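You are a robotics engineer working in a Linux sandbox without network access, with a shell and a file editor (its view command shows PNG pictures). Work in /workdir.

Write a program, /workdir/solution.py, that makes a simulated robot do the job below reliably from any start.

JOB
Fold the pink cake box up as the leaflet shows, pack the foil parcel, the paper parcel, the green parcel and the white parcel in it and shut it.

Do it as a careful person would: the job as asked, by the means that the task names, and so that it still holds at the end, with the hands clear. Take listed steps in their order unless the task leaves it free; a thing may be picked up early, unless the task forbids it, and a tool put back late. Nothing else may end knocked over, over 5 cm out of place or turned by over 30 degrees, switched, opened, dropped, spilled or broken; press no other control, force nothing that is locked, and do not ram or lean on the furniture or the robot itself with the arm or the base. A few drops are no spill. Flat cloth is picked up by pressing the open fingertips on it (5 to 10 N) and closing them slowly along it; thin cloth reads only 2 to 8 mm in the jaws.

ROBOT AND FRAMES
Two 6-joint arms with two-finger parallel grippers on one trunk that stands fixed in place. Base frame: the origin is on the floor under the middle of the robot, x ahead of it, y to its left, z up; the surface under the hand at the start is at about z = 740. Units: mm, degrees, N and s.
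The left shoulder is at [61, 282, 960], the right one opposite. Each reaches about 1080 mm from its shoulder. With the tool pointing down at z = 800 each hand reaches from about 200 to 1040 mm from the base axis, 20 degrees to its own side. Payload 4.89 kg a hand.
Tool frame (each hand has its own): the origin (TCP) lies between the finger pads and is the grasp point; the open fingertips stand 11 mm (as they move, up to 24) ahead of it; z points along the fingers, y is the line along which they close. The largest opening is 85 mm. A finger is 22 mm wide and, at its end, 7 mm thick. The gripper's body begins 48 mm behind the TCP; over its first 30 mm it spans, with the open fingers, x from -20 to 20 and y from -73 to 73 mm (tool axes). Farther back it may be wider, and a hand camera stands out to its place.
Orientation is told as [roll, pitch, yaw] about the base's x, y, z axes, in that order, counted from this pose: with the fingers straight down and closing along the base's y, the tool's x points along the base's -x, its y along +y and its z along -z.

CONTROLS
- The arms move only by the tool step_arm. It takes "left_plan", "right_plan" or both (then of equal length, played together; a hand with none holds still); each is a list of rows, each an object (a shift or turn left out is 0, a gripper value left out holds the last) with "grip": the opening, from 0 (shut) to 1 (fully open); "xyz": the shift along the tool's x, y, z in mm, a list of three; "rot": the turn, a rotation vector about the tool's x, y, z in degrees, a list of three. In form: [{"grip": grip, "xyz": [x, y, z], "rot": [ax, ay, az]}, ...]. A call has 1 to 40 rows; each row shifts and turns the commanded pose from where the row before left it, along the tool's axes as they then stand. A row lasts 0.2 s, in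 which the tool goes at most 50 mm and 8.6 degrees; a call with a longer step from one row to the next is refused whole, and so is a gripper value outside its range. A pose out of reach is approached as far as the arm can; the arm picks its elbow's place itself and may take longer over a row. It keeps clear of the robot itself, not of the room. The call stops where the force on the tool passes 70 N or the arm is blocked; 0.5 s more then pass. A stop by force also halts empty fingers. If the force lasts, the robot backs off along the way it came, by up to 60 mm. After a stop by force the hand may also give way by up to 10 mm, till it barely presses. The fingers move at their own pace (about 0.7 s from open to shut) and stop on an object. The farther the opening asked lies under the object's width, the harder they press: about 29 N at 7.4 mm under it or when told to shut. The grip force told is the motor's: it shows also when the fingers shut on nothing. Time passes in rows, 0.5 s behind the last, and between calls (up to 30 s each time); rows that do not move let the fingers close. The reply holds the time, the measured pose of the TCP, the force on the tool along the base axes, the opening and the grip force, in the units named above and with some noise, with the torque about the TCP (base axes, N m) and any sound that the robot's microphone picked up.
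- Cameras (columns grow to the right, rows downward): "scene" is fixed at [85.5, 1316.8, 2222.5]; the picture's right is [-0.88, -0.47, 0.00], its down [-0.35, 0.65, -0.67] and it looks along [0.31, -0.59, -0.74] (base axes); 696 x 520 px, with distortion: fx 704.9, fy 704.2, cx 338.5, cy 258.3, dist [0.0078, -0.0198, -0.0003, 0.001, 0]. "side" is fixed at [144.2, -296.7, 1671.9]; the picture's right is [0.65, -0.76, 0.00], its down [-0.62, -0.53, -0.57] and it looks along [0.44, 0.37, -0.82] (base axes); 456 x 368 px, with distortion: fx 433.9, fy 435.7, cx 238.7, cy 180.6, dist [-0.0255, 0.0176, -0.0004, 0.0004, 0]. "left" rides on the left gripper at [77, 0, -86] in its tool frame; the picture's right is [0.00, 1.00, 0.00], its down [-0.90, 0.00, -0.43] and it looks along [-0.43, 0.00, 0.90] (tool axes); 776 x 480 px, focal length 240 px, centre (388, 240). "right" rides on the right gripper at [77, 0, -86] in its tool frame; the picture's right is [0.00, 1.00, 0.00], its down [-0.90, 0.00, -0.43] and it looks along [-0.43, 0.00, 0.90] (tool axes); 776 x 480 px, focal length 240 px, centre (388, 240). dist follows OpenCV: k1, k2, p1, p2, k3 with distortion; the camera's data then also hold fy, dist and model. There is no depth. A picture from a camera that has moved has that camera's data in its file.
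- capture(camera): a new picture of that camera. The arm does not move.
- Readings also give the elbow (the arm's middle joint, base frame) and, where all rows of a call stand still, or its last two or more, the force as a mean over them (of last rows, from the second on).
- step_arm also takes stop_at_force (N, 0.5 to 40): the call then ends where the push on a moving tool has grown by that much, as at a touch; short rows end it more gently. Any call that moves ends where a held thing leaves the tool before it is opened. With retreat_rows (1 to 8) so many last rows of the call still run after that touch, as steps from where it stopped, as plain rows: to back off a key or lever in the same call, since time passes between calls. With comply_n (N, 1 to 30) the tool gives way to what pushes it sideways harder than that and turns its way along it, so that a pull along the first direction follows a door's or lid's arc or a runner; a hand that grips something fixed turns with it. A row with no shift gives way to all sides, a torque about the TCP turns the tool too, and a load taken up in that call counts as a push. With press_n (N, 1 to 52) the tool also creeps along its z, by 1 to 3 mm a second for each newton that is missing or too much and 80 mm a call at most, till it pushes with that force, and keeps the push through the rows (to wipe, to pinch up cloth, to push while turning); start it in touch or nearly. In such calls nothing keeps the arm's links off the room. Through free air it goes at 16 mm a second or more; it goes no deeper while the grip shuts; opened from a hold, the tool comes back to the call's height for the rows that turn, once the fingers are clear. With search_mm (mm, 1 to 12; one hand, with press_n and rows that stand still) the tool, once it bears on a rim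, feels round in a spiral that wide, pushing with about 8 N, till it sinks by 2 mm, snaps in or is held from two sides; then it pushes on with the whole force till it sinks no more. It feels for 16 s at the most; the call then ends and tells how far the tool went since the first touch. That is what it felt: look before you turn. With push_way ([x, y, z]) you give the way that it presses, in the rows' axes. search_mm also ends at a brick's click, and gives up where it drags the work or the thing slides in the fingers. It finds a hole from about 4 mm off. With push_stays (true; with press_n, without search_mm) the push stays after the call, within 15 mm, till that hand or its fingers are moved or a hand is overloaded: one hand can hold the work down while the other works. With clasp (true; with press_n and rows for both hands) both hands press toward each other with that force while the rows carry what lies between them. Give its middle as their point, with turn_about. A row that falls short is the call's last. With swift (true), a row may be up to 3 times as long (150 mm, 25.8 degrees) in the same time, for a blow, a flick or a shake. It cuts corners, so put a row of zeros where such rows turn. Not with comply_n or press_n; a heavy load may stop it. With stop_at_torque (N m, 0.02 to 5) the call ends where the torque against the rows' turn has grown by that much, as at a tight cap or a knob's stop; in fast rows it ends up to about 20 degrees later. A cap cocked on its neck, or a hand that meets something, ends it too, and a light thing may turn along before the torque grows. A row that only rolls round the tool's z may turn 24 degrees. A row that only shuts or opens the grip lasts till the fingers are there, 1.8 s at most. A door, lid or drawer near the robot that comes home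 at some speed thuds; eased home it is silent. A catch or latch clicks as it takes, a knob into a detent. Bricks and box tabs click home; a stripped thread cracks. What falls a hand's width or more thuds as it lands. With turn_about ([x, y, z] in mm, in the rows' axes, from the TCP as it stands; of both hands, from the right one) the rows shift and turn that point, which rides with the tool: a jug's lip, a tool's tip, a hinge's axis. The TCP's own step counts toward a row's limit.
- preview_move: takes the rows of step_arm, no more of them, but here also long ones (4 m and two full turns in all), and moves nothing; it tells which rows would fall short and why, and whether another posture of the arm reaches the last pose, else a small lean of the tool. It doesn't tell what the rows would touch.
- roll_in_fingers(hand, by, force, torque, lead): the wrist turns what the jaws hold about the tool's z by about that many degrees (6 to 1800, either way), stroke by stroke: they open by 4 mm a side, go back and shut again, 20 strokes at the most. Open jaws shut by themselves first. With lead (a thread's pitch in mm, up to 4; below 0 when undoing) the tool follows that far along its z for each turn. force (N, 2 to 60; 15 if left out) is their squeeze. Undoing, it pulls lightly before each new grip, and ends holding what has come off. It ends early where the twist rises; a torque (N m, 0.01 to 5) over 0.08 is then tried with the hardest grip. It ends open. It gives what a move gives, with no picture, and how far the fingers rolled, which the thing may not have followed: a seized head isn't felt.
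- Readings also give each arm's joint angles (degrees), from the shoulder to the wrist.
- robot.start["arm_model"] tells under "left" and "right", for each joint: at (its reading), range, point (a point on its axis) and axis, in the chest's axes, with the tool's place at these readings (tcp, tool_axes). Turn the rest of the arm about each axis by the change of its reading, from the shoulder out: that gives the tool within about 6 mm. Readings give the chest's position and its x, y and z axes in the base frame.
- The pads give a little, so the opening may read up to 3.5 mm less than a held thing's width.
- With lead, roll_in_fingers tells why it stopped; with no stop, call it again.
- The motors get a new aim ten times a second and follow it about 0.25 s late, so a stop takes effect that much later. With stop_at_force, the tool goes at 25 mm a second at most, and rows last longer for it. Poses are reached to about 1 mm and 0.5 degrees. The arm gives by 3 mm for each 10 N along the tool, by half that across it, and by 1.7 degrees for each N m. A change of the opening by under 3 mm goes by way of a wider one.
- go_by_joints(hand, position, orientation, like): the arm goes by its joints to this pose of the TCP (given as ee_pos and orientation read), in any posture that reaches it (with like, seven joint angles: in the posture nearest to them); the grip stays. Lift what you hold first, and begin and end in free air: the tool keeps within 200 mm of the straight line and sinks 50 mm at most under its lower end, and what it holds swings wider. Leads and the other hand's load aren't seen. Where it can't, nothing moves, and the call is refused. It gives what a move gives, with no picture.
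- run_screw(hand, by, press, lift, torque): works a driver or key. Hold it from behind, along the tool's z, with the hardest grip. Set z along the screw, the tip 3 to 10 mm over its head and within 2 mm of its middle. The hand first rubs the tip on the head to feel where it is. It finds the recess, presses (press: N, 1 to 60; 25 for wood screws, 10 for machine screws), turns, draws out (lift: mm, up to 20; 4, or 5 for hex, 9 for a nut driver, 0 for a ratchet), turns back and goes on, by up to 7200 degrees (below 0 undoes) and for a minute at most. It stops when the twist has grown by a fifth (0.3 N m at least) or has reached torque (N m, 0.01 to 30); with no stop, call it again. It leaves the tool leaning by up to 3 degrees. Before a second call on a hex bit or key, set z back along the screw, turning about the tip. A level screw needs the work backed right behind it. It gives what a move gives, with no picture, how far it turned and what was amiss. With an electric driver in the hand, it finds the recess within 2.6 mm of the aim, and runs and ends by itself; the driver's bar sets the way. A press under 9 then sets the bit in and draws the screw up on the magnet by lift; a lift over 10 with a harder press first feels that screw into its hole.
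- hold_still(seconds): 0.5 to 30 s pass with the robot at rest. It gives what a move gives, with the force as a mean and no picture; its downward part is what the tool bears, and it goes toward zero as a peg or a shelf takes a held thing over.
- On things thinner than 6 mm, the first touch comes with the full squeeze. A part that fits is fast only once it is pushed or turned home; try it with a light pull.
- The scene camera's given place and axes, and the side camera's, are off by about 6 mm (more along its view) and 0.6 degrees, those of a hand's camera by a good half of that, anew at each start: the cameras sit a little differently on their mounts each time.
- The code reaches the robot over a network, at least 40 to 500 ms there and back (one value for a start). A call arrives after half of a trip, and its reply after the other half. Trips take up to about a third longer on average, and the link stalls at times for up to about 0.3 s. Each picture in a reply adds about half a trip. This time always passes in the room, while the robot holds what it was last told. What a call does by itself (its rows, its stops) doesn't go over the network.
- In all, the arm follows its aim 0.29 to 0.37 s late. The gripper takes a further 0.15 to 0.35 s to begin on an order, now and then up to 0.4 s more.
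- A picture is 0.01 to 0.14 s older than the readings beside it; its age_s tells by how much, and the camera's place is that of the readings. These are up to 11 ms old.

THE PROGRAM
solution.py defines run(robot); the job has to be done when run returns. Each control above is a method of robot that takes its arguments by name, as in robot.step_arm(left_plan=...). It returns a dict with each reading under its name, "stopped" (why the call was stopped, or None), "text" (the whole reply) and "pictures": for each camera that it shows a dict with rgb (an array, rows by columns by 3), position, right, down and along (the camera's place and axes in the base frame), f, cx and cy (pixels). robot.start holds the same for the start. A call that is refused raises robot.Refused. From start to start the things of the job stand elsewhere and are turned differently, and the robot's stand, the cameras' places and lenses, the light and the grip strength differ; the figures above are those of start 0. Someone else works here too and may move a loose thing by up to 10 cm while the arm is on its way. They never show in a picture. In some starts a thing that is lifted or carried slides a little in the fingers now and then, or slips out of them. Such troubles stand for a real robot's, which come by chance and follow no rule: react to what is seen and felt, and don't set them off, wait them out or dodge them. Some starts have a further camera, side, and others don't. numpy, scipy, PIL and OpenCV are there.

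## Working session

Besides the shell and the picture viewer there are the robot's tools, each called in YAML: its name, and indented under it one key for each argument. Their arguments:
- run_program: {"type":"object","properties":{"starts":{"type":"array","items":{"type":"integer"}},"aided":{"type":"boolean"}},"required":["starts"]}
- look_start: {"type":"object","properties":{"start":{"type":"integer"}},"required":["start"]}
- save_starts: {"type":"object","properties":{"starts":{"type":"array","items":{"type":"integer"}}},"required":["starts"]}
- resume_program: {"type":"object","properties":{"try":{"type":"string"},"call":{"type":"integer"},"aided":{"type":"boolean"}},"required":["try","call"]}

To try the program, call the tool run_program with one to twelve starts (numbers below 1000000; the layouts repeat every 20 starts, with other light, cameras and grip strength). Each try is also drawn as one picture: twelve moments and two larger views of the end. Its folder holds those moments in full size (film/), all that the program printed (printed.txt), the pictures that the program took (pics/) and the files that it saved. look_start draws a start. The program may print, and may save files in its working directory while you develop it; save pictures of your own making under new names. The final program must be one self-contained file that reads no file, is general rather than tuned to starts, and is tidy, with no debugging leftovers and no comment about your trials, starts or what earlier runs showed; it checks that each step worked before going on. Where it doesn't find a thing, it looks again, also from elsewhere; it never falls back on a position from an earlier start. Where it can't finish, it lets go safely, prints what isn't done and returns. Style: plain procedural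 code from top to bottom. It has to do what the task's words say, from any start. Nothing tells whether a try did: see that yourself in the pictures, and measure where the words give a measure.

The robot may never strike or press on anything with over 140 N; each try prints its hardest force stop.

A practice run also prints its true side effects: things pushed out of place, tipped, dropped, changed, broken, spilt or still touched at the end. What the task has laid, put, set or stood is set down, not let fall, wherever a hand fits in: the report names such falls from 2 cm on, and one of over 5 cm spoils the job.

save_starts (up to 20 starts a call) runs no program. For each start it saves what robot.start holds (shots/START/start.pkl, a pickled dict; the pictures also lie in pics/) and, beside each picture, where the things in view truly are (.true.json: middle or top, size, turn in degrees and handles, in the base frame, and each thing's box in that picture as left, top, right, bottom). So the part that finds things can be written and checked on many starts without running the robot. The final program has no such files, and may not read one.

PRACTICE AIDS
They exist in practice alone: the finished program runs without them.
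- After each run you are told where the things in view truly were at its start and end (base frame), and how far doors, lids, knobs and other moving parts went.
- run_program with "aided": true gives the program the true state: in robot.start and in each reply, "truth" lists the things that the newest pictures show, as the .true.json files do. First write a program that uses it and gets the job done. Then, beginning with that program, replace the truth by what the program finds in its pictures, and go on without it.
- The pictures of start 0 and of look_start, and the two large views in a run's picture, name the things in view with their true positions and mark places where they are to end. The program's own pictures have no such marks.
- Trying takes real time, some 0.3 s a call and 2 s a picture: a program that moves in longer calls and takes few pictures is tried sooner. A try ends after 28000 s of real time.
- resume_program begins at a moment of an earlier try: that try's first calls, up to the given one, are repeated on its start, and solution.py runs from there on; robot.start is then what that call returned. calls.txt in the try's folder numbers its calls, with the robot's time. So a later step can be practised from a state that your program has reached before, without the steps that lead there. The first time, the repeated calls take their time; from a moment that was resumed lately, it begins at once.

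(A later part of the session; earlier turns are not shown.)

```bash
cd /workdir && cat dev/off.py dev/sheet.py; cat runs/041_start5/log.txt | cut -c1-150 | head -330
```

```text
import sys,glob,json,time; sys.path.insert(0,'/workdir/dev')
for f in sorted(glob.glob('/workdir/src/*.py')): exec(compile(open(f).read(),f,'exec'))
np.set_printoptions(precision=2,suppress=True,linewidth=170)
from sheet import sheet
S.mount={'left':np.zeros(6),'right':np.zeros(6)}
def load(p):
    d=json.load(open(p[:-4]+'.json')); d['rgb']=cv2.imread(p)[...,::-1]; return make_view(p[:-4].split('_')[-1],d)
def views(run): return [load(p) for p in sorted(glob.glob(f'/workdir/runs/{run}/pics/*.png')) if '/000' not in p and ('left' in p or 'right' in p)]
def overlay(v,place,folds,k=1):
    im=cv2.resize((v.rgb[...,::-1]-8).clip(0,255).astype(np.uint8),None,fx=k,fy=k,interpolation=cv2.INTER_CUBIC)
    for o in folded(folds).values(): cv2.polylines(im,[np.round(((to_pixels(v,on_table(place,o))+.5)*k-.5)*8).astype(np.int32)],True,(0,255,0),1,cv2.LINE_AA,3)
    return im
PIV={'front wall':(-66,0),'back wall':(66,0),'left outer wall':(0,105.8),'right outer wall':(0,-105.8),'left wall top':(0,169.7),'right wall top':(0,-169.7),'tuck flap':(259.6,0),'lid':(130,0),'left inner wall':(0,174.6),'right inner wall':(0,-174.6)}
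def true_flat(T):
    P=[(PIV[n],T[n]['pivot'][:2]) for n in PIV if n in T]; A,B=(np.array([complex(*p[i]) for p in P]) for i in(0,1))
    z=np.sum((B-B.mean())*np.conj(A-A.mean())); z/=abs(z); c=B.mean()-z*A.mean(); return vec(c.real,c.imag,np.degrees(np.angle(z)))
import pickle
def looks(run):
    f=open(f'/workdir/runs/{run}/looks.pkl','rb'); L=[]
    while True:
        try: L.append(pickle.load(f))
        except EOFError: break
    caps=sorted({n for l in L for n,c in l['pics']}); files=[p for p in sorted(glob.glob(f'/workdir/runs/{run}/pics/*.png'),key=lambda p:int(p.split('/')[-1].split('_')[0])) if '/000' not in p]
    m=dict(zip(caps,files))
    for l in L: l['files']=[m[n] for n,c in l['pics']]; l['call']=l['pics'][-1][0] if l['pics'] else -1
    return L
def tfolds(l):
    f=dict(l['after'][1]); f.update({n:l['T'][n]['now'] for n in f if n in l['T'] and 'now' in l['T'][n]}); return f
import cv2,numpy as np,sys,glob
def sheet(files,cols,w,out='/workdir/pics/t.png'):
    I=[cv2.imread(f) if isinstance(f,str) else f for f in files]; h=int(w*I[0].shape[0]/I[0].shape[1]); I=[cv2.resize(i,(w,h),interpolation=cv2.INTER_AREA) for i in I]
    while len(I)%cols: I.append(I[0]*0)
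    cv2.imwrite(out,np.vstack([np.hstack(I[k:k+cols]) for k in range(0,len(I),cols)]))
if __name__=='__main__': sheet(sys.argv[3:],int(sys.argv[1]),int(sys.argv[2]))
BEGIN 18:06:57
1 l[441 659 348] F[0 0 1] f[ 746 -232   14]65 g[ 632 -183   14]63 p[ 689 -208   14]64 w[ 575 -158   14]62 box[451 199 741  -1]
11 == survey [451.4 197.9  -0.9] err[ 0.2 -1.3 -0.1]  share0.96 cpu2.1 
#1 call 11 t51 s31 slide the blank away from the table edge 7mm0.4 3mm0.3
#2 call 11 t51 s31 lift the front wall 7mm0.4 3mm0.3
  act
12 l[ 43 -56  17] F[ 1  0 -1] 
13 l[ 46 -55   8] F[0 0 1] TOUCH 
14 l[ 46 -55   6] F[-5  0 29] 
15 r[-153  -55    6] F[ 1 -1 -1] 
16 r[-149  -54    0] F[ 1 -1  0] TOUCH 
17 r[-148  -55    0] F[0 0 0] TOUCH 
18 r[-137  -55    0] F[-12  -2   2] box[455 199 741  -1]
19 r[-132  -55   23] F[-12  -1   2] FW=21
20 r[-115  -55   48] F[-10  -3   8] FW=48
21 r[-51 -54  60] F[ 4 -7 18] FW=110
23 r[-107  -55   72] F[0 0 0] FW=63
24 r[-127  -54   83] F[0 0 0] 
25 r[-104 -295  104] F[0 1 0] 
26 l[ 84 -27  62] F[0 0 0] 
31 == look [456.2 199.6  -0.8] err[-0.1 -0.9  0.2] FW=64/63 share0.96 cpu0.4 
#3 call 31 t194 s98 fold the front wall 2mm0.2 3mm0.5
  act
32 r[-84 -39  44] F[ 1  0 -1] 
33 r[-83 -38  34] F[ 0 -1  8] w2.1 FW=90 box[440 202 741  -1]
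34 r[-30  25  34] F[-3 -3 10] w2.1 box[482 240 741 -20]
35 r[-39 -37  19] F[-3 -1 12] w2.1 FW=148 LFE=-8 RFE=-8 box[480 242 741 -19]
37 r[-65 -37  33] F[-1  0  6] w2.1 FW=90
38 r[-65 -38  36] F[ 0  0 -1] w41.9 
43 == look [481.  240.8 -19.5] err[-0.3 -0.7  0.2] FW=90/89 share0.84 cpu0.4 
#4 call 43 t350 s157 move the box to where the hands can work on it 2mm0.2 2mm0.4
#5 call 43 t350 s157 lift the right wing 2mm0.2 2mm0.4
  act
44 l[212 -16  11] F[-1  0  0] 
45 l[212 -14   4] F[0 1 1] TOUCH box[482 242 741 -20]
46 l[212 -15   3] F[-7 -1 29] 
47 r[ 213 -172   11] F[0 0 0] 
48 r[ 213 -171    0] F[0 0 2] TOUCH 
49 r[ 213 -169    0] F[0 1 1] TOUCH 
50 r[ 215 -162    0] F[  1 -13   3] 
51 r[ 215 -157   22] F[  2 -12   5] RW=24
52 r[ 215 -140   45] F[ 1 -6  7] RW=54
53 r[ 210 -194   38] F[1 0 0] RW=24
54 l[197   6  67] F[-1  0  0] 
59 == look [482.  242.5 -19.4] err[-0.5 -0.8  0.2] RW=24/24 share0.86 cpu0.5 
#6 call 59 t463 s211 fold the back wall 1mm0.4 2mm0.6
  act
60 l[-32   0  12] F[0 0 0] 
61 l[-34   0   6] F[1 0 1] TOUCH FW=86
62 l[-34   0   4] F[-2 -2 24] 
63 r[ 214 -188   43] F[-1  0  0] 
64 r[ 212 -179   11] F[-1  0  1] 
65 r[ 213 -139   13] F[ 0  0 -1] RW=38
66 r[110 -94 145] F[ 1 -2  1] BW=72 LID=8 RW=27 box[486 248 741 -15]
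67 r[ 68 -49  54] F[ 1 -1  0] BW=102 LID=1
68 r[ 24 -49  30] F[ 8 -4 13] BW=152 LID=-51 RBE=-29
70 r[126 -56  42] F[1 0 0] BW=87 LID=-28 RW=24
71 r[ 134 -214   61] F[0 0 0] 
72 l[-55  29  71] F[0 1 0] 
73 l[ 73  14 303] F[0 1 0] LBE=-30
77 == look [485.5 247.7 -15.4] err[ 0.9 -0.7 -0.1] BW=87/85 LID=-30/-28 share0.79 cpu0.8 
#7 call 77 t629 s292 move the box to where the hands can work on it 5mm0.4 2mm0.8
  act
78 r[-70 -37  46] F[1 0 0] 
79 r[-70 -37  33] F[-1  0  1] w2.2 BW=84 FW=90 box[482 249 741 -15]
80 r[-35 -16  33] F[1 0 1] w2.2 box[510 279 741   0]
81 r[-69 -37  34] F[ 0 -1  0] w2.2 FW=84
82 r[-70 -37  37] F[0 0 0] w41.8 
87 == look [510.  279.4  -0.2] err[ 0.2 -0.6  0.1]  share0.78 cpu0.7 
#8 call 87 t691 s323 fold in the left ears 4mm0.4 5mm0.5
  act
88 r[  -3 -206   15] F[0 0 0] 
89 r[  -2 -203    5] F[ 0 -1  0] TOUCH 
90 r[  -2 -203    5] F[-8 -4 34] 
91 l[-113  227   47] F[1 0 0] 
92 l[-113  144   20] F[ 0  0 -1] 
93 l[-33 128  26] F[1 1 1] LFE=70
94 l[-35  73  26] F[ 1 -1  0] LFE=147
96 l[-49 142  23] F[1 0 0] LFE=88
97 l[-52 193  92] F[0 0 0] 
98 l[124 211  47] F[ 0  0 -1] 
99 l[120 133  18] F[1 0 1] 
100 l[ 27 126  26] F[0 0 0] LBE=76
101 l[27 74 26] F[0 0 2] TOUCH FW=90 LBE=137 LFE=120
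102 l[ 34 137  25] F[0 0 0] LBE=72 LFE=88
103 l[28 77 30] F[ 2 -1  3] TOUCH LBE=134 LFE=98
104 l[ 36 137  23] F[0 2 0] LBE=74 LFE=87
105 l[30 72 34] F[0 1 0] LBE=139
107 l[ 44 143  24] F[1 0 1] LBE=82 LFE=71
108 l[ 43 194  92] F[ 0 -1  0] 
109 r[  -3 -232   65] F[ 0  0 -1] 
114 == look [510.6 278.6  -0.5] err[-0.3 -0.6  0. ] LFE=84/71 LBE=90/82 share0.82 cpu0.9 
#9 call 114 t939 s429 fold in the right ears 3mm0.5 4mm0.6
  act
115 l[ -2 201  12] F[ 0  0 -1] 
116 l[ -2 204   5] F[1 0 1] TOUCH 
117 l[ -2 204   5] F[-5 -6 34] 
118 r[-106 -231   46] F[1 0 0] 
119 r[-107 -150   18] F[0 0 1] 
120 r[ -29 -131   27] F[0 0 0] RFE=66
121 r[-32 -76  25] F[0 0 0] FW=87 RFE=142
123 r[ -46 -147   24] F[0 0 0] RFE=84
124 r[ -47 -195   92] F[0 0 0] 
125 r[ 120 -215   43] F[-1 -1  0] 
126 r[ 121 -136   18] F[1 0 0] 
127 r[  29 -131   26] F[1 0 0] RBE=68
128 r[ 32 -76  26] F[1 0 2] RBE=138 RFE=114
130 r[  46 -146   24] F[0 0 0] RBE=82 RFE=84
131 r[  47 -199   94] F[1 0 1] 
132 l[ -1 232  70] F[-1  0  0] 
133 l[ 74   3 302] F[-1  0  0] BW=80
137 == look [511.2 278.9  -0.5] err[ 0.3 -1.4 -0. ] LFE=84/71 LBE=90/82 RFE=96/84 RBE=84/82 share0.92 cpu0.9 
#10 call 137 t1156 s522 raise the left wall 4mm0.5 7mm0.5
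  act
138 r[ -5 -28  15] F[1 0 0] 
139 r[ -4 -26   3] F[0 1 1] TOUCH 
140 r[ -4 -26   2] F[-6 -6 26] 
141 l[ -6 255   7] F[-1  0  1] box[512 280 741  -1]
142 l[ -9 254   0] F[-1 -1  2] TOUCH 
143 l[ -9 250   0] F[1 2 0] TOUCH 
144 l[ -9 249   0] F[-1 12  0] 
145 l[ -9 244  26] F[ 0 11  3] LIW=13 LWT=11
146 l[ -9 217  55] F[1 4 7] LIW=54 LWT=8
148 l[ -7 268  43] F[0 0 0] LIW=27 LWT=0
149 l[ -8 255  10] F[ 1 -1  1] 
150 l[ -9 216  11] F[0 0 0] LIW=31 LOW=3
151 l[ -9 117  51] F[ 0  3 -2] FW=80 LBE=96 LFE=97 LIW=27 LOW=92
153 l[-11 261  91] F[0 1 0] LBE=82 LFE=88
154 r[ -4 -51  64] F[0 0 0] 
159 l[-77 384 349] F[0 0 0] LOW=50
159 == look [512.3 278.3  -0.4] err[ 0.4 -1.3  0.1] LBE=90/82 LIW=22/27 RFE=96/83 share0.91 cpu0.8 
#11 call 159 t1326 s603 raise the right wall 4mm0.7 6mm0.5
  act
160 l[-8 23 15] F[0 0 0] 
161 l[-8 25  3] F[ 0 -1  2] TOUCH 
162 l[-8 25  2] F[-5  0 26] 
163 r[  -8 -252    6] F[-1  0  0] 
164 r[  -8 -252    0] F[ 0 -1  0] TOUCH 
165 r[  -8 -246    0] F[-2 -2 -1] TOUCH 
166 r[  -8 -246    0] F[ -1 -12   1] 
167 r[  -8 -239   26] F[ -1 -11   4] RIW=13 RWT=11 box[514 281 741   0]
168 r[  -7 -212   56] F[-2 -5  7] RIW=53
170 r[  -8 -269   43] F[1 1 0] RIW=27 RWT=0
171 r[  -8 -255   10] F[-1 -1  1] 
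172 r[  -8 -215   10] F[-1 -1 -1] RIW=30
173 r[  -9 -117   51] F[ 0 -1  0] RBE=89 RFE=89 RIW=26 ROW=86
175 r[  -8 -260   90] F[-1  0  0] RFE=84
176 l[-8 51 69] F[ 0  0 -1] 
177 l[ 76   1 305] F[1 0 0] RBE=82
179 l[-74 385 350] F[ 0 -1  1] ROW=47
181 == look [514.2 280.8  -0.3] err[ 0.3 -0.8  0.2] LBE=90/82 LIW=22/26 RFE=96/84 ROW=51/47 RIW=22/26 share0.90 cpu0.7 
#12 call 181 t1448 s685 lock the right wall 4mm0.7 2mm0.9
  act
182 l[-2 19 16] F[1 0 0] 
183 l[-4 23  3] F[0 0 1] TOUCH 
184 l[-4 24  2] F[-7 -1 29] 
185 r[  -4 -237   93] F[1 0 0] w76.2 
186 r[  -3 -225   68] F[0 0 0] w76.2 
187 r[ -6 -84  49] F[0 0 1] w73.2 RBE=88 RFE=89 RIW=77 ROW=86 RWT=12
188 r[ -5 -85  33] F[0 0 2] w46.8 SLIP RIW=110 ROW=90
189 r[ -1 -88  25] F[-3  5  3] w48.1 RIW=115 RWT=19
190 l[ -4  65 117] F[0 0 0] 
191 r[  0 -99  18] F[ 1 -1 -1] w20.0 RIW=120 RWT=43 box[514 279 745   0]
192 r[   0 -104   25] F[-1  0  0] w11.2 RWT=56 box[515 278 743   0]
193 r[   0 -104   24] F[ 0  0 -1] w6.2 FW=84 box[516 280 743   0]
194 l[  33 -103   79] F[0 0 0] BW=84 LID=-31
195 l[  35 -102   70] F[1 0 0] TOUCH RIW=123
196 l[  35 -102   66] F[-9  1 31] RIW=98 RWT=82
197 l[  35 -102   65] F[-13   2  43] heard: click, click RIW=86 RWT=94
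198 l[ 36 -70 112] F[1 0 0] box[517 280 741   0]
200 r[   0 -104   25] F[-1  0  0] w28.5 
201 r[ -49 -105   88] F[ 0  0 -2] w28.5 
206 == look [517.5 277.7   0. ] err[ 0.5 -2.9  0.5] LBE=90/84 LIW=22/26 ROW=90/90 RIW=90/86 share0.90 cpu0.8 
#13 call 206 t1537 s755 move the box to where the hands can work on it 5mm0.5 6mm0.1
  act
207 r[ -16 -106   43] F[ 0 -1  1] w42.4 
208 r[ -15 -106   41] F[0 0 1] w6.8 box[516 276 741   0]
209 r[ -12 -181   41] F[1 0 0] w6.8 box[520 200 741   0]
210 r[ -15 -104   42] F[-1  0  1] w27.8 
211 r[ -42 -103  116] F[1 0 0] w27.8 
216 == look [520.5 197.5   0.2] err[ 0.5 -2.4  0.2] LBE=90/84 LIW=22/26 share0.91 cpu0.7 
#14 call 216 t1579 s786 lock the left wall 5mm0.5 3mm0.5
  act
217 r[ -3 -23  12] F[1 0 0] 
218 r[ -2 -24  10] F[-1  0  0] TOUCH 
219 r[ -2 -23   5] F[-2  2 21] 
220 l[  0 242  91] F[0 1 0] w76.0 
221 l[  1 230  64] F[-1  0  1] w76.0 
222 l[-1 89 45] F[ 0 -1  0] w73.6 LBE=89 LIW=78 LOW=87 LWT=13 RIW=83
223 l[-2 92 25] F[-1  0  1] w46.5 LIW=125
224 r[ -3 -64 114] F[0 0 0] LIW=129 LWT=9 box[518 196 741   0]
225 l[ -1 102  19] F[ 0  1 -1] w16.2 LWT=40 box[518 200 742   0]
226 l[ -1 104  26] F[ 2  0 -1] w8.8 LOW=90 LWT=50 box[520 199 742   0]
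227 l[ -1 104  26] F[0 0 0] w6.4 LIW=125 LWT=55
228 r[ 36 101  82] F[ 1 -1  1] 
229 r[ 36 102  69] F[0 0 1] TOUCH 
230 r[ 36 103  64] F[-9 -5 35] heard: click, click LIW=82 LWT=98 box[522 198 744   1]
231 r[ 36  69 107] F[1 0 0] box[521 198 742   0]
233 l[ -1 104  27] F[ 0 -1  0] w28.5 
234 l[-52 106  91] F[ 1  0 -1] w28.5 
235 l[-59 106 102] F[0 0 0] w27.6 left hand out of reach, approached as far as the arm can: row 5 (row 5: the arm would meet the robot's body; short b
241 == look [521.4 195.3   0.3] err[ 0.4 -2.6  0.3] LWT=90/97 RWT=90/96 RIW=90/84 share0.90 cpu0.7 
#15 call 241 t1696 s856 move the box to where the hands can work on it 3mm0.3 2mm0.4
  act
242 l[-16 104  46] F[ 0 -1  0] w42.6 
243 l[-15 104  43] F[0 0 1] w6.8 box[522 195 741   0]
244 l[-88  65  43] F[2 1 5] w6.8 box[465 161 741  10]
245 l[-15 102  44] F[-1  0  0] w27.8 
246 l[-42 103 119] F[-1  0  0] w27.8 
251 == look [465.6 157.5  10.5] err[ 0.5 -2.9  0.4] LWT=90/96 RWT=90/96 RIW=90/84 share0.88 cpu0.8 
#16 call 251 t1738 s887 fold the right wing 3mm0.2 4mm0.4
  act
252 l[-18  99  44] F[0 0 0] w42.3 
253 l[-17  99  41] F[ 0 -1  0] w6.9 box[468 154 741  11]
255 r[ 104 -130  152] F[1 0 0] w68.5 
256 r[ 103 -126  146] F[ 2 -1 -1] w3.0 LID=-25
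257 r[103 -70 147] F[ 2 -4  2] w4.9 FLAP=-9 LID=-32 RW=146 box[466 153 744  10]
259 r[ 86 -98 156] F[0 0 0] w1.9 FLAP=-2 LID=-28 RW=92 box[468 154 742  11]
260 r[ 86 -99 158] F[-1  0  0] w25.9 RW=88
262 l[-18 100  42] F[0 0 0] w27.9 LWT=94
263 l[-43 103 117] F[-1  0 -1] w27.9 
268 == look [468.2 150.3  11.1] err[ 0.4 -3.4  0.4] LID=-28/-28 RWT=90/96 RIW=90/84 RW=93/88 share0.94 cpu1.0 
#17 call 268 t1836 s955 fold the left wing 7mm0.2 3mm0.4
  act
269 r[ -22 -103   44] F[0 0 0] w42.4 
270 r[ -20 -103   42] F[ 0 -1  0] w6.8 box[467 151 741  11]
271 l[143 183 188] F[-1  0 -1] w67.9 
272 l[118 134 147] F[0 0 0] w67.9 
273 l[115 129 142] F[0 0 0] w4.1 
274 l[ 89  89 156] F[2 4 1] w1.8 LW=106
275 l[104  70 149] F[3 9 6] w2.7 FLAP=-22 LW=150 box[466 149 742  12]
277 l[ 89  96 157] F[3 3 1] w2.1 FLAP=-10 LW=92
278 l[ 88  96 158] F[0 0 0] w25.8 box[467 151 741  11]
279 l[ 72  95 228] F[0 0 0] w25.8 BW=87
280 r[ -21 -103   43] F[ 0  1 -1] w27.6 
281 r[ -64 -104  107] F[-1 -1  0] w27.6 
286 == look [466.9 148.3  11.7] err[-0.5 -3.2  0.5] LID=-27/-28 FLAP=0/-10 LW=91/90 RWT=90/94 RIW=90/85 RW=93/87 share0.97 cpu1.0 
#18 call 286 t1940 s1025 fold the tuck flap 7mm0.1 2mm0.5
  act
287 r[ -18 -107   41] F[ 1  0 -1] w42.5 LIW=86
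288 r[ -17 -107   39] F[ 0 -1  0] w6.8 box[467 145 741  12]
291 l[157  -4 201] F[-1  0  1] w3.4 FLAP=-4
292 l[155  -1 148] F[ 2 -2  2] w2.3 FLAP=114 LID=-56
294 l[156  -1 181] F[-1 -1 -1] w2.8 FLAP=65 LID=-44
295 l[156  -1 182] F[ 0  0 -1] w26.2 LID=-37
296 l[132  -1 249] F[ 0  0 -1] w26.2 FLAP=56 LID=-34
297 r[ -18 -106   40] F[0 1 0] w27.7 RIW=86
298 r[ -64 -107  107] F[-1  1  1] w27.7 
303 == look [467.1 142.5  12.5] err[ 0.6 -2.7  0.3] LID=-33/-34 FLAP=55/56 RW=93/87 share0.95 cpu0.9 
#19 call 303 t2029 s1092 pack the foil parcel 3mm0.2 4mm0.3
  act
305    parcels white:[ 1. -1.]0 c1.00 green:[ 1.4 -0.5]0 c0.97 foil:[ 0.5 -0.2]-1 c0.90 paper:[ 0.5 -0. ]0 c0.95
306 r[ 192 -428  118] F[0 0 0] 
307    parcels foil:[-0.1  0. ]-0 c0.97 paper:[0.2 0.2]-0 c0.96
308 r[ 191 -428   49] F[ 0  0 -1] w51.7 
309 r[ 190 -429   11] F[0 0 0] w51.7 
310 r[ 190 -429    9] F[0 0 0] w35.9 
311 r[ 189 -426   46] F[ 0 -1  0] w35.9 f[ 191 -424   52]53
312 r[-1 34 16] F[ 0  0 -1] w35.9 f[ 1 34 21]1
313 r[ 0 33  7] F[0 0 1] w35.9 TOUCH f[ 3 34 12]1
314 r[ 0 33  7] F[0 0 0] w40.3 
315 r[ -1  31 120] F[0 0 1] w40.3 
320 == look [466.5 142.3  12.4] err[-0.1 -2.9  0.1] LID=-32/-34 RW=93/87 share0.95 cpu0.9 
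322    parcels foil:[ 0.7 -0.4]0 c0.89
#20 call 322 t2080 s1141 pack the paper parcel 4mm0.2 6mm0.3
  act
324    parcels white:[ 1.1 -1. ]-0 c1.00 green:[ 1.7 -0.5]-0 c0.97 paper:[ 0.9 -0. ]0 c0.94 foil:[ 148.3 -346.7]49 c0.61
325 r[ 140 -393  122] F[0 0 0] 
326    parcels paper:[-0.3  0.5]-0 c0.97 green:[-0.6 -1.6]0 c0.76 foil:[ 234.9 -364.6]51 c0.67 white:[ 1.4 -0.6]2 c0.69
327 r[ 142 -392   49] F[0 0 0] w51.0 
328 r[ 142 -390   12] F[0 0 0] w51.0 
329 r[ 142 -390   10] F[0 0 0] w36.0 
330 r[ 141 -390   46] F[1 1 0] w36.0 p[ 141 -390   51]52
331 r[  1 -39  18] F[ 0 -1 -2] w36.0 p[  2 -40  23]1
332 r[  1 -38   8] F[0 0 1] w36.0 TOUCH p[  3 -38  12]1
333 r[  1 -38   8] F[ 0  0 -1] w40.5 
334 r[  0 -37 120] F[0 0 0] w40.5 
339 == look [466.6 142.6  12.4] err[ 0.  -2.6  0.2] LID=-32/-34 RW=93/87 share0.95 cpu1.0 
341    parcels foil:[ 1.1 -0.6]-0 c0.88 paper:[ 1.5 -0.6]0 c0.68
#21 call 341 t2129 s1191 make room in the box 6mm0.2 4mm0.3
  act
342 r[ 1 -5 38] F[0 0 0] 
343 r[ 0 -4  8] F[-1  0 -1] 
344 r[ 0 -2  6] F[1 0 0] f[ 3 72 12]1 p[  1 -77  12]-1
345 r[ -1  -2 126] F[ 0 -1  0] w76.0 
350 == look [466.7 142.3  12.4] err[ 0.2 -2.9  0.2] LID=-32/-34 RW=93/87 share0.96 cpu0.9 
352    parcels foil:[0.7 0.3]-0 c0.82 paper:[1.4 1. ]0 c0.75
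#22 call 352 t2162 s1224 pack the green parcel 5mm0.2 5mm0.5
  act
354    parcels white:[ 1.2 -0.7]0 c1.00 green:[ 1.3 -0.2]-0 c0.96 foil:[ 157.1 -384.8]49 c0.62
355 r[  92 -356  125] F[0 0 0] 
356    parcels white:[ 0.1 -0.4]0 c0.89 green:[-1.5 -1.8]0 c0.86 foil:[ 189.6 -373. ]50 c0.73
357 r[  88 -355   49] F[-1 -1  0] w50.8 
358 r[  88 -356   14] F[ 0 -1  0] w50.8 
359 r[  88 -356   12] F[ 0 -1  0] w34.0 
360 r[  87 -355   48] F[0 0 0] w34.0 g[  89 -352   50]51
361 r[ 2  7 19] F[0 0 0] w34.0 g[ 6  8 21]-0
362 r[1 8 9] F[0 0 0] w34.0 TOUCH g[ 5  8 12]-0
363 r[ 1  8 10] F[-1  0  1] w40.3 
364 r[ -2   9 118] F[0 0 0] w40.3 
369 == look [466.8 142.8  12.4] err[ 0.2 -2.4  0.1] LID=-33/-34 RW=93/87 share0.97 cpu0.9 
371    parcels foil:[ 0.7 -0.3]-0 c0.84 paper:[0.9 0.8]0 c0.76
  act
373    parcels white:[ 1.3 -0.8]-0 c1.00 foil:[ 106.4 -399.6]46 c0.62
375    parcels white:[-0.4 -0.9]0 c0.99
377    parcels foil:[-0.   0.1]-0 c0.78 green:[ 0.6 -1.3]-0 c0.68 paper:[-0.2  0.3]2 c0.68
378 r[  2   5 120] F[0 0 0] 
379    parcels foil:[ 0.9 -0.6]0 c0.79 green:[2.6 1.2]-0 c0.61 paper:[0.7 1.5]-1 c0.66
380 r[ 4  5 48] F[ 0 -1  0] w50.8 
381 r[ 3  5 12] F[ 0  0 -1] w50.8 
382 r[ 3  5 10] F[0 1 0] w34.2 
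383 r[ 4  4 48] F[1 0 0] w34.2 g[ 6  4 50]-0
384 r[-1  8 20] F[0 0 0] w34.2 g[ 1  8 22]1
385 r[ 0  7 10] F[0 0 0] w34.2 TOUCH g[ 2  7 12]1
386 r[ 0  7 10] F[0 0 1] w40.3 
387 r[ -1   7 118] F[ 0  0 -1] w40.3 
392 == look [466.8 142.7  12.3] err[ 0.2 -2.5  0. ] LID=-32/-34 RW=93/87 share0.96 cpu0.9 
394    parcels foil:[1.1 0. ]-0 c0.84 paper:[1.7 0.9]0 c0.74
  act
396    parcels white:[ 1.3 -0.9]0 c1.00 foil:[ 107.8 -400.3]51 c0.62
398    parcels white:[-0.2 -0.6]0 c0.99 foil:[ 137.  -341.1]50 c0.64
400    parcels foil:[-0.1  0.3]-0 c0.77 green:[ 0.1 -1.5]-1 c0.68 paper:[0.5 0.3]2 c0.70
401 r[ -4   2 123] F[0 1 0] 
402    parcels foil:[ 1.1 -0.8]0 c0.74 paper:[ 1.5 -3.3]1 c0.61
404    parcels white:[ 0.8 -0.8]-0 c0.99
406    parcels white:[ 1.9 -0.6]-0 c1.00 foil:[ 109.  -396.9]50 c0.65
PRINT While trying to pack the green parcel: the green parcel was not found
411 == look [466.4 142.5  12.3] err[-0.1 -2.8  0.1] LID=-32/-34 RW=93/87 share0.96 cpu0.9 
413    parcels foil:[ 1.1 -0.1]-0 c0.86 paper:[1.5 1.1]0 c0.73 green:[ 0.3 -0.6]-0 c0.60
#23 call 413 t2316 s1384 make room in the box 8mm0.2 4mm0.5
```

```bash
cd /workdir && grep -h '^#' runs/041_start10/log.txt | cut -c1-120; grep -n 'lock the left' runs/041_start10/log.txt; awk '/lock the left wall/,0' runs/041_start10/log.txt | head -32 | cut -c1-170; echo ------; awk '/lock the right wall/,0' runs/041_start8/log.txt | head -32 | cut -c1-170; echo; awk '/lock the right wall/,0' runs/041_start10/log.txt | head -22 | cut -c1-170;
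```

```text
#1 call 11 t54 s28 slide the blank away from the table edge 2mm0.4 2mm0.2
#2 call 11 t54 s28 lift the front wall 2mm0.4 2mm0.2
#3 call 31 t216 s95 fold the front wall 3mm0.2 3mm0.2
#4 call 43 t378 s152 move the box to where the hands can work on it 1mm0.2 3mm0.2
#5 call 43 t378 s152 lift the right wing 1mm0.2 3mm0.2
#6 call 59 t494 s202 fold the back wall 2mm0.2 2mm0.3
#7 call 77 t679 s281 move the box to where the hands can work on it 3mm0.1 3mm0.5
#8 call 87 t738 s311 fold in the left ears 1mm0.1 3mm0.6
#9 call 112 t984 s406 fold in the right ears 10mm1.5 4mm0.8
#10 call 135 t1211 s496 raise the left wall 10mm1.7 4mm0.7
#11 call 157 t1391 s574 raise the right wall 7mm1.9 6mm0.9
#12 call 179 t1517 s653 lock the right wall 9mm1.7 7mm1.1
#13 call 203 t1606 s716 move the box to where the hands can work on it 13mm1.7 9mm1.5
#14 call 213 t1648 s746 lock the left wall 14mm1.7 8mm1.5
180:#14 call 213 t1648 s746 lock the left wall 14mm1.7 8mm1.5
204:PRINT Not done, nor what follows it: lock the left wall: the left hand was stopped: out of reach
#14 call 213 t1648 s746 lock the left wall 14mm1.7 8mm1.5
  act
214 r[ -8 -24  11] F[0 1 0] 
215 r[ -8 -23   8] F[0 0 1] TOUCH 
216 r[ -7 -23   4] F[ 0  3 21] 
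217 l[ -4 240  96] F[-1  1  0] w76.2 
218 l[ -3 230  72] F[ 0 -1  0] w76.2 
219 l[-2 88 46] F[0 0 1] w73.4 LBE=89 LFE=89 LIW=79 LOW=86 LWT=13
220 l[-1 91 26] F[0 0 2] w46.1 LIW=124
221 r[ -6 -63 115] F[ 0  0 -1] LIW=128 LWT=9 box[516 208 741   1]
222 l[ 0 99 21] F[0 0 0] w15.4 LIW=132 LOW=90 LWT=36 box[517 210 742   1]
223 l[ -1 103  28] F[0 0 0] w10.9 LIW=128 LWT=45
224 l[ -1 103  28] F[0 1 0] w6.1 LWT=53
225 r[ 33 102  79] F[0 0 0] LID=-29
226 r[ 32 102  70] F[0 1 2] TOUCH 
227 r[ 32 103  68] F[-6 -5 35] 
228 r[ 33 103  68] F[-8 -7 45] LIW=124 box[519 209 742   2]
229 r[ 33 104  68] F[-9 -7 53] LWT=57
230 r[36 70 97] F[0 1 0] 
232 l[ -2 102  28] F[ 0 -1  0] w27.9 LIW=113 LWT=43 box[517 216 741   1]
233 l[-52 101  88] F[0 0 0] w28.7 LIW=110 LWT=40 box[471 224 775   8]
234 l[-53 101  90] F[ 0 -1 -1] w28.7 left hand out of reach, approached as far as the arm can: row 5 (row 5: the arm would meet the robot's body; short by 38.0 mm and 0.0
236 l[-54 101  96] F[0 0 0] w28.7 left hand out of reach, approached as far as the arm can: row 1 (row 1: the arm would meet the robot's body; short by 33.0 mm and 0.0 de
236 == look [517.1 209.3   1.2]  share0.93 cpu0.0 
PRINT Not done, nor what follows it: lock the left wall: the left hand was stopped: out of reach
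237 l[-54 101  96] F[ 0  0 -1] w28.7 left hand out of reach, approached as far as the arm can: row 1 (row 1: the arm would meet the robot's body; short by 41.0 mm and 0.0
238 l[-65 453 352] F[1 0 0] LIW=76 LWT=31 box[407 191 801   8]
end t1774 BW=85 FLAP=-0 FW=85 LBE=89 LFE=89 LIW=76 LOW=88 LWT=31 LW=0 LID=-29 RBE=90 RFE=90 RIW=87 ROW=90 RWT=93 RW=28
------
#12 call 177 t1546 s646 lock the right wall 1mm0.5 3mm0.3
  act
178 l[-6 22 13] F[ 0 -1 -1] 
179 l[-5 23  3] F[ 1 -1  1] TOUCH 
180 l[-5 23  2] F[-4  0 28] 
181 r[  -2 -237   95] F[-1 -1  0] w76.0 
182 r[  -2 -228   69] F[0 0 0] w76.0 
183 r[  0 -85  47] F[0 1 1] w73.2 RBE=89 RFE=89 RIW=78 ROW=87 RWT=13
184 r[ -1 -88  24] F[-1  1  1] w46.5 RIW=125 ROW=90 RWT=9
185 l[ -6  62 117] F[0 0 1] 
186 r[  0 -96  19] F[0 0 0] w14.6 RWT=43 box[511 285 743   0]
187 r[   1 -100   23] F[ 1  0 -1] w11.4 SLIP RWT=48
188 r[  -1 -103   27] F[0 0 0] w11.5 box[511 280 745   0]
189 r[   0 -103   27] F[ 0 -1  0] w5.9 RWT=54 box[510 283 746   0]
190 l[  33 -101   78] F[1 0 0] LID=-34
191 l[  35 -101   70] F[ 1 -1  0] TOUCH 
192 l[  36 -101   69] F[-9  2 34] BW=84
193 l[  36 -101   69] F[-9  1 41] RWT=57
194 l[  36 -101   67] F[-12   1  50] RIW=114 RWT=66 box[512 282 744   0]
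195 l[ 35 -70 107] F[ 0 -1  0] box[510 283 745   0]
197 r[  -1 -103   27] F[0 1 1] w28.3 RIW=106 RWT=50 box[510 275 741   1]
198 r[ -51 -103   92] F[0 0 0] w28.3 RIW=102 RWT=47 box[465 265 777  -7]
199 l[ 76  -2 303] F[0 0 0] RIW=74 RWT=35 box[388 293 798  -9]
201 l[-66 377 352] F[0 0 0] RBE=83 ROW=52
203 l[-66 377 352] F[0 0 0] LOW=46
214 == look [510.5 282.6   0.1] err[122.8 -10.4   8.7] LFE=91/84 LBE=89/82 LOW=52/46 RBE=90/83 ROW=90/52 RWT=90/35 RIW=90/74 share0.32 cpu10.1 
PRINT Not done, nor what follows it: the box was not found again
end t1712 BW=83 FLAP=1 FW=84 LBE=82 LFE=84 LIW=25 LOW=46 LWT=1 LW=0 LID=-31 RBE=83 RFE=86 RIW=74 ROW=52 RWT=35 RW=22

#12 call 179 t1517 s653 lock the right wall 9mm1.7 7mm1.1
  act
180 l[-2 25 13] F[ 0  0 -1] 
181 l[-1 26  3] F[1 0 1] TOUCH 
182 l[-1 26  2] F[-6 -2 28] 
183 r[   0 -240   91] F[1 0 0] w76.1 box[513 291 741  -5]
184 r[  -2 -230   67] F[ 0 -1  1] w76.1 
185 r[ -3 -86  44] F[0 0 2] w73.0 RBE=89 RIW=79 ROW=88 RWT=13
186 r[ -3 -89  26] F[3 2 4] w47.3 RFE=90 RIW=117 RWT=17
187 l[ -4  62 118] F[0 1 1] 
188 r[ -3 -98  18] F[ 1 -1  0] w20.9 RWT=44 box[512 289 742  -4]
189 r[  -4 -102   25] F[-1  0 -1] w10.9 FW=83 RIW=124 RWT=50
190 r[  -4 -102   25] F[0 0 0] w6.3 RWT=55 box[511 291 742  -4]
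191 l[ 40 -99  76] F[0 0 0] BW=83
192 l[ 40 -98  69] F[0 0 1] TOUCH 
193 l[ 40 -98  66] F[-8  0 30] RIW=107 RWT=73
194 l[ 40 -97  65] F[-11   0  41] heard: click, click RIW=89 RWT=91
195 l[ 35 -71 111] F[1 1 0] 
197 r[  -5 -102   26] F[ 0  0 -1] w27.8 
198 r[ -52 -102   90] F[0 0 0] w27.8 
203 == look [512.6 289.8  -3.5] err[ 0.6 -1.4 -0.1] ROW=90/90 share0.91 cpu0.7 
#13 call 203 t1606 s716 move the box to where the hands can work on it 13mm1.7 9mm1.5
```

```bash
cd /workdir && sed -n 1,60p runs/041_start10/log.txt | cut -c1-200; ls runs/041_start10 ; cat dev/mock.py
```

```text
BEGIN 18:05:56
1 l[440 661 349] F[ 1  0 -1] f[ 584 -204   14]-6 g[593 -81  14]-8 p[ 589 -143   14]-7 w[598 -19  14]-9 box[551 243 741 125]
11 == survey [551.  242.5 124.8] err[-0. -1. -0.]  share0.88 cpu2.1 
#1 call 11 t54 s28 slide the blank away from the table edge 2mm0.4 2mm0.2
#2 call 11 t54 s28 lift the front wall 2mm0.4 2mm0.2
  act
12 l[ 45 -56  17] F[0 0 0] 
13 l[ 45 -55   4] F[0 1 0] TOUCH 
14 l[ 45 -55   3] F[ 0  5 30] 
15 r[-149  -52    6] F[0 0 0] 
16 r[-147  -54    0] F[1 0 2] TOUCH 
17 r[-140  -54    0] F[-2 -2  0] TOUCH 
18 r[-139  -55    0] F[-14   1   1] 
19 r[-134  -55   24] F[-11   1   2] FW=22 box[551 245 741 125]
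20 r[-117  -55   49] F[-8  1  7] FW=49
21 r[-51 -55  59] F[ 4  2 16] FW=113
23 r[-106  -55   71] F[ 0  0 -1] FW=65
24 r[-127  -54   83] F[-1 -1  0] 
25 r[-337   62  105] F[1 0 0] 
26 l[ 88 -55  60] F[ 0 -1  1] box[550 247 741 125]
31 == look [550.4 245.9 125. ] err[ 0.4 -0.9  0.1] FW=65/65 share0.84 cpu0.4 
#3 call 31 t216 s95 fold the front wall 3mm0.2 3mm0.2
  act
32 r[-85 -44  43] F[ 0 -1  0] 
33 r[-85 -45  33] F[0 1 7] w1.8 FW=90 box[562 231 741 125]
34 r[113 105  33] F[-3  0  6] w1.8 f[-371  233   14]51 g[-273  157   14]49 p[-322  195   14]49 w[-224  119   14]47 box[483 296 741  -9]
35 r[-39 -37  19] F[1 1 6] w1.8 FW=147 LFE=-8 RFE=-8 box[481 297 741 -10]
37 r[-65 -37  33] F[-2  1  7] w1.8 FW=90 box[483 297 741 -10]
38 r[-65 -37  36] F[0 0 0] w41.9 
43 == look [482.1 296.2 -10.4] err[-0.9  0.2 -0. ] FW=90/89 share0.87 cpu0.5 
#4 call 43 t378 s152 move the box to where the hands can work on it 1mm0.2 3mm0.2
#5 call 43 t378 s152 lift the right wing 1mm0.2 3mm0.2
  act
44 l[215 -16  12] F[ 0 -1  1] 
45 l[213 -15   4] F[0 0 2] TOUCH 
46 l[213 -15   3] F[-6 -1 30] 
47 r[ 212 -171    8] F[ 0 -1 -1] 
48 r[ 212 -170    0] F[-1 -2  1] TOUCH 
49 r[ 212 -164    0] F[0 0 0] TOUCH 
50 r[ 213 -163    0] F[ -1 -13   2] 
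51 r[ 213 -158   22] F[  0 -11   3] RW=24
52 r[ 212 -133   42] F[-1 -1  0] RW=62
53 r[ 212 -195   41] F[0 1 0] RW=28
54 l[200   5  68] F[ 0  1 -1] 
59 == look [482.9 297.4 -10.2] err[-0.1 -0.4  0. ] RW=29/28 share0.84 cpu0.5 
#6 call 59 t494 s202 fold the back wall 2mm0.2 2mm0.3
  act
60 l[-34   0  15] F[ 0 -1  0] 
61 l[-36  -1   6] F[2 0 2] TOUCH FW=83
62 l[-36  -1   4] F[-2 -1 24] 
63 r[ 209 -188   40] F[ 1 -1  0] 
64 r[ 210 -179   10] F[-1  0  1] 
65 r[ 211 -139   10] F[1 0 1] RW=36
66 r[109 -94 144] F[ 1 -3  0] BW=72 LID=8 RW=29
67 r[ 67 -49  56] F[ 1 -1  4] BW=98 LID=1
68 r[ 23 -49  30] F[12  0 11] BW=151 LID=-46 RBE=-26
70 r[124 -58  41] F[-1  0 -1] BW=86 LID=-26 RBE=-29
71 r[ 134 -213   61] F[ 0  0 -1] 
72 l[-56  26  72] F[1 0 0] box[483 299 741 -10]
73 l[ 75   8 301] F[ 0  1 -1] LBE=-29
calls.txt
film
film.png
log.txt
looks.pkl
pics
printed.txt
solution.py
states.pkl
import sys, pickle, json, glob, os, numpy as np, runpy
from scipy.spatial.transform import Rotation as Rot
sys.path.insert(0,'/workdir/dev'); import kin
R0=np.diag([-1.,1,-1])
LEAF={0:(790,408,817,800),1:(765,387,670,790),2:(726,380,716,758),3:(744,457,712,800),4:(765,398,817,793),5:(800,300,705,705),6:(870,380,824,800),7:(772,390,670,790),8:(678,310,800,723),9:(782,268,635,670),10:(688,460,688,800),11:(850,398,800,800),12:(782,380,860,800),13:(726,300,691,723),14:(667,440,597,800),15:(688,408,618,800),16:(755,373,726,800),17:(688,352,670,716),18:(712,387,625,772),19:(810,345,842,772)}
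def leafd(p,start):
    l=np.array(LEAF[start],float); e=l[2:]-l[:2]; e/=np.linalg.norm(e); d=p[:2]-l[:2]; a=d@e; b=d@[e[1],-e[0]]; z=p[2]-740
    return np.hypot(max(-a,0),max((0.5*z-b)*0.894,z-265,0)) if (a<0 or 0.5*z>b or z>265) else -1
class Mock:
    class Refused(Exception): pass
    def __init__(s,start):
        s.no=start; s.start=pickle.load(open(f'/workdir/shots/{start}/start.pkl','rb')); T={}
        for f in glob.glob(f'/workdir/shots/{start}/pics/*.true.json'):
            for t in json.load(open(f))['things']: T[t['name']]=t
        b=T['pink cake box']; a=np.radians(b['yaw']+90); c=np.array(b['centre'])
        if os.environ.get('BOX'): x,y,a=map(float,os.environ['BOX'].split(',')); c=np.array([x,y,741]); a=np.radians(a)
        Bm=np.array([[np.cos(a),-np.sin(a),0],[np.sin(a),np.cos(a),0],[0,0,1]])
        PIV={'front wall':(-66,0),'back wall':(66,0),'left outer wall':(0,105.8),'right outer wall':(0,-105.8)}
        for n in ['front wall','back wall','lid','tuck flap']+[a+b for a in('left ','right ') for b in('front ear','back ear','outer wall','inner wall','wall top','lid wing')]:
            T['pink cake box '+n]=dict(name='pink cake box '+n,now=0 if n=='lid' else 80,pivot=list(c+Bm@[*PIV.get(n,(0,0)),0]),centre=list(c))
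        s.start['truth']=list(T.values()); s.r={k:v for k,v in s.start.items() if k not in('pictures','arm_model')}; s.n=0
        s.P={h:(np.array(s.r[h+'_ee_pos']),Rot.from_euler('xyz',s.r[h+'_orientation'],degrees=True).as_matrix()@R0) for h in('left','right')}
        s.q={h:np.array(s.r[h+'_joint angles'])[kin.IDX] for h in s.P}
    def out(s):
        s.n+=1
        for h,(p,R) in s.P.items():
            s.r[h+'_ee_pos']=list(p); s.r[h+'_orientation']=list(Rot.from_matrix(R@R0).as_euler('xyz',degrees=True)); s.r[h+'_joint angles']=list(np.insert(s.q[h],2,0))
        return dict(s.r,text='time: 0',stopped=None,pictures={})
    def step_arm(s,left_plan=None,right_plan=None,**kw):
        plans={h:p for h,p in(('left',left_plan),('right',right_plan)) if p}; n=len(list(plans.values())[0]); assert n<=40; W={}
        def warn(k,v,*m):
            if k not in W or v<W[k][0]: W[k]=(round(float(v)),*m)
        for i in range(n):
            for h,pl in plans.items():
                row=pl[i]; p,R=s.P[h]; d=np.array(row.get('xyz',[0,0,0.])); w=np.array(row.get('rot',[0,0,0.]))
                assert np.linalg.norm(d)<=50 and (np.linalg.norm(w)<=8.6 or np.linalg.norm(w[:2])<1e-3),(d,w)
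                if kw.get('stop_at_force',9)<4.5 and i>n*0.45: continue
                s.P[h]=(p+R@d,R@Rot.from_rotvec(w,degrees=True).as_matrix())
                if 'grip' in row: assert 0<=row['grip']<=1; s.r[h+'_width']=85*row['grip']
                s.q[h],e,m=kin.ik(h,*s.P[h],s.q[h])
                if e>1: warn(h+' reach',-e)
                if m.min()<4: warn(h+' joint',m.min(),int(m.argmin()))
                if abs(np.sin(np.radians(s.q[h][4])))<0.25: warn(h+' wrist-sing',s.q[h][4])
            if i%2==0 or i==n-1 or n<12:
                C={h:kin.capsules(h,s.q[h],s.r[h+'_width']) for h in s.P}
                g=kin.gap(C['left'],C['right'])
                if g[0]<28: warn("gap",*g)
                for h in plans:
                    g=kin.selfgap(C[h])
                    if g[0]<15: warn(h+' self',*g)
                    g=min((leafd(p,s.no)-c[2],k) for k,c in C[h].items() for p in np.linspace(c[0],c[1],5))
                    if g[0]<15: warn(h+' leaflet',*g)
                    g=kin.low(C[h])
                    if g[0]<5: warn(h+' low',*g)
        if W: print('call',s.n+1,W)
        return s.out()
    def hold_still(s,seconds): return s.out()
    def capture(s,camera): s.n+=1; return dict(pictures={camera:s.start['pictures'][camera]},truth=s.start['truth'])
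    mock=True
if __name__=='__main__':
    os.makedirs('/tmp/mock',exist_ok=True); os.chdir('/tmp/mock')
    runpy.run_path('/workdir/solution.py')['run'](Mock(int(sys.argv[1]))); print('mock ok')
```

```bash
cd /workdir && awk '/lift the right wing/,0' runs/041_start0/log.txt | head -48 | cut -c1-170; echo ------; awk '/lift the right wing/,0' runs/041_start18/log.txt | head -32 | cut -c1-170; echo; awk '/lift the right wing/,0' runs/041_start8/log.txt | head -28 | cut -c1-170; head -20 runs/041_start0/calls.txt
```

```text
#5 call 43 t370 s146 lift the right wing 1mm0.1 4mm0.4
  act
44 l[214 -16  14] F[ 0  0 -1] 
45 l[212 -15   4] F[ 0 -1  2] TOUCH 
46 l[212 -15   3] F[-6 -1 28] 
47 r[ 204 -174    4] F[ 0 -1  0] 
48 r[ 207 -172    0] F[-1 -1  3] TOUCH 
49 r[ 206 -165    0] F[-1 -2  2] TOUCH 
50 r[ 207 -165    0] F[ -2 -13   5] 
51 r[ 208 -159   21] F[  0 -13   4] RW=23
52 r[ 207 -135   41] F[ 0 -2  1] RW=61
53 r[ 212 -195   41] F[ 0  0 -1] RW=28
54 l[199   6  67] F[0 0 0] 
59 == look [501.2 242.3  -9.9] err[-0.6 -0.2  0.2] RW=29/28 share0.88 cpu0.5 
#6 call 59 t479 s194 fold the back wall 3mm0.4 3mm0.6
  act
60 l[-37  -4  17] F[-1  0 10] 
61 l[-36  -3  17] F[1 0 0] TOUCH 
62 l[-37  -2   5] F[-4 -1 27] FW=82
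63 r[ 210 -188   41] F[ 0 -1  0] 
64 r[ 210 -176   13] F[0 0 0] 
65 r[ 211 -137   13] F[ 0 -1  0] RW=40
66 r[109 -93 146] F[-1 -1  0] RW=56
67 r[ 68 -46  58] F[ 0  0 -1] 
68 r[ 18 -45  26] F[ 0 -1  0] 
70 r[125 -56  44] F[1 0 0] 
71 r[ 135 -210   60] F[ 0  0 -1] 
72 l[-57  23  70] F[0 0 1] 
77 == look [501.5 242.8  -9.8] err[-0.2 -0.7  0.3] BW=7/-0 LID=-9/-0 LBE=-32/0 RBE=-32/0 RW=29/56 share0.75 cpu0.9 
  act
78 l[-35   3  18] F[0 0 0] 
79 l[-34   1   6] F[-1  0  1] TOUCH 
80 l[-34   1   4] F[-2 -2 24] 
81 r[ 214 -186   39] F[ 1  0 -1] 
82 r[ 211 -175    9] F[0 1 0] 
83 r[ 212 -136   10] F[1 0 0] 
84 r[111 -91 143] F[ 0  0 -1] box[502 244 741 -10]
85 r[ 68 -46  53] F[0 0 0] 
86 r[ 18 -46  24] F[0 0 0] 
88 r[125 -56  42] F[1 1 0] 
89 r[ 135 -211   59] F[ 1 -1  0] 
90 l[-55  28  71] F[0 0 2] 
95 == look [501.6 243.7  -9.8] err[-0.4 -0.6  0.1] BW=7/0 LID=-9/-0 LBE=-32/0 RBE=-32/0 RW=29/59 share0.75 cpu0.9 
  act
96 l[-36  -2  12] F[0 0 1] 
97 l[-36  -1   6] F[1 0 2] TOUCH 
98 l[-36  -1   4] F[-2 -2 24] 
99 r[ 211 -189   40] F[ 0 -1 -1] 
------
#5 call 43 t362 s155 lift the right wing 1mm0.1 4mm0.3
  act
44 l[212 -16  13] F[ 0 -1  0] 
45 l[211 -15   5] F[0 0 1] TOUCH 
46 l[211 -15   3] F[-7 -1 29] 
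47 r[ 215 -172   13] F[0 0 0] 
48 r[ 214 -171    0] F[1 0 1] TOUCH 
49 r[ 214 -164    0] F[ 1 -3  2] TOUCH 
50 r[ 215 -163    0] F[  0 -11   3] 
51 r[ 215 -158   22] F[  2 -11   3] RW=23 box[487 245 741 -20]
52 r[ 215 -135   41] F[ 0 -2  1] RW=60
53 r[ 211 -195   41] F[ 0 -1  0] RW=27
54 l[198   6  67] F[0 0 0] 
59 == look [485.6 244.9 -20. ] err[-0.6 -0.6  0.1] RW=29/27 share0.79 cpu0.5 
#6 call 59 t476 s207 fold the back wall 3mm0.1 1mm0.5
  act
60 l[-37   0  17] F[-1 -2 10] 
61 l[-37   0  17] F[0 0 0] TOUCH 
62 l[-35   1  16] F[-1 -1 21] 
63 r[ 209 -189   40] F[ 0 -1  0] 
64 r[ 210 -181    9] F[1 1 0] 
65 r[ 210 -140   11] F[ 0 -1  0] RW=35
66 r[108 -95 144] F[-1  0  0] BW=10 box[485 256 741 -16]
67 r[ 66 -50  54] F[0 0 0] 
68 r[ 16 -49  23] F[0 1 0] 
70 r[124 -60  39] F[0 1 0] 
71 r[ 131 -213   59] F[0 0 0] 
72 l[-56  28  71] F[0 1 0] FW=82 box[483 259 751 -17]
88 == look [485.6 244.9 -20. ] err[  2.4 -14.3  -3. ] FW=90/82 BW=85/10 LID=-31/-2 LBE=-32/0 RBE=-32/0 RW=29/37 share0.16 cpu10.5 
PRINT Not done, nor what follows it: the box was not found again
end t699 BW=10 FLAP=0 FW=82 LBE=0 LFE=-7 LIW=-0 LOW=0 LWT=0 LW=0 LID=-2 RBE=0 RFE=-7 RIW=-0 ROW=0 RWT=-0 RW=37

#5 call 43 t395 s153 lift the right wing 5mm0.2 2mm0.5
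  act
44 l[214 -16  15] F[1 0 0] 
45 l[214 -14   5] F[0 0 1] TOUCH 
46 l[214 -14   3] F[-7 -2 30] 
47 r[ 214 -178    7] F[0 0 1] 
48 r[ 214 -174    0] F[ 0 -1  1] TOUCH 
49 r[ 214 -173    0] F[-1  0  2] TOUCH 
50 r[ 215 -164    0] F[ 0 -4  5] 
51 r[ 215 -159   20] F[  2 -12   3] RW=21 box[483 234 741 -20]
52 r[ 215 -142   42] F[ 1 -7  7] RW=52
53 r[ 210 -194   39] F[0 1 1] RW=22
54 l[199   7  67] F[0 1 0] 
59 == look [481.5 234.2 -20.3] err[-1. -0. -0.] RW=25/22 share0.86 cpu0.5 
#6 call 59 t507 s201 fold the back wall 4mm0.2 2mm0.5
  act
60 l[-33  -4  16] F[0 0 0] 
61 l[-35   0   6] F[1 0 0] TOUCH FW=84
62 l[-35  -1   4] F[-2 -1 23] 
63 r[ 208 -188   39] F[0 1 0] 
64 r[ 209 -180    7] F[0 0 0] 
65 r[ 209 -140    9] F[ 1 -1 -1] RW=34
66 r[109 -96 141] F[1 0 0] BW=73 LID=8 RW=28 box[486 240 741 -16]
67 r[ 65 -50  51] F[ 2 -1  1] BW=106 LID=1 RW=24
68 r[ 22 -50  29] F[13 -3 13] BW=154 LID=-52 RBE=-34
70 r[124 -60  38] F[0 1 0] BW=88 LID=-29 box[484 239 741 -17]
71 r[ 132 -214   57] F[-1  0  0] 
72 l[-55  28  71] F[0 0 0] 
1 3.5 s step_arm
2 3.6 s capture
3 8.2 s step_arm
4 8.3 s capture
5 12.7 s step_arm
6 12.7 s capture
7 19.3 s step_arm
8 19.3 s capture
9 23.9 s step_arm
10 24.0 s capture
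11 27.8 s step_arm
12 33.0 s step_arm
13 36.0 s step_arm
14 37.5 s step_arm
15 40.9 s step_arm
16 45.0 s step_arm
17 47.3 s step_arm
18 48.8 s step_arm
19 52.7 s step_arm
20 57.1 s step_arm
```

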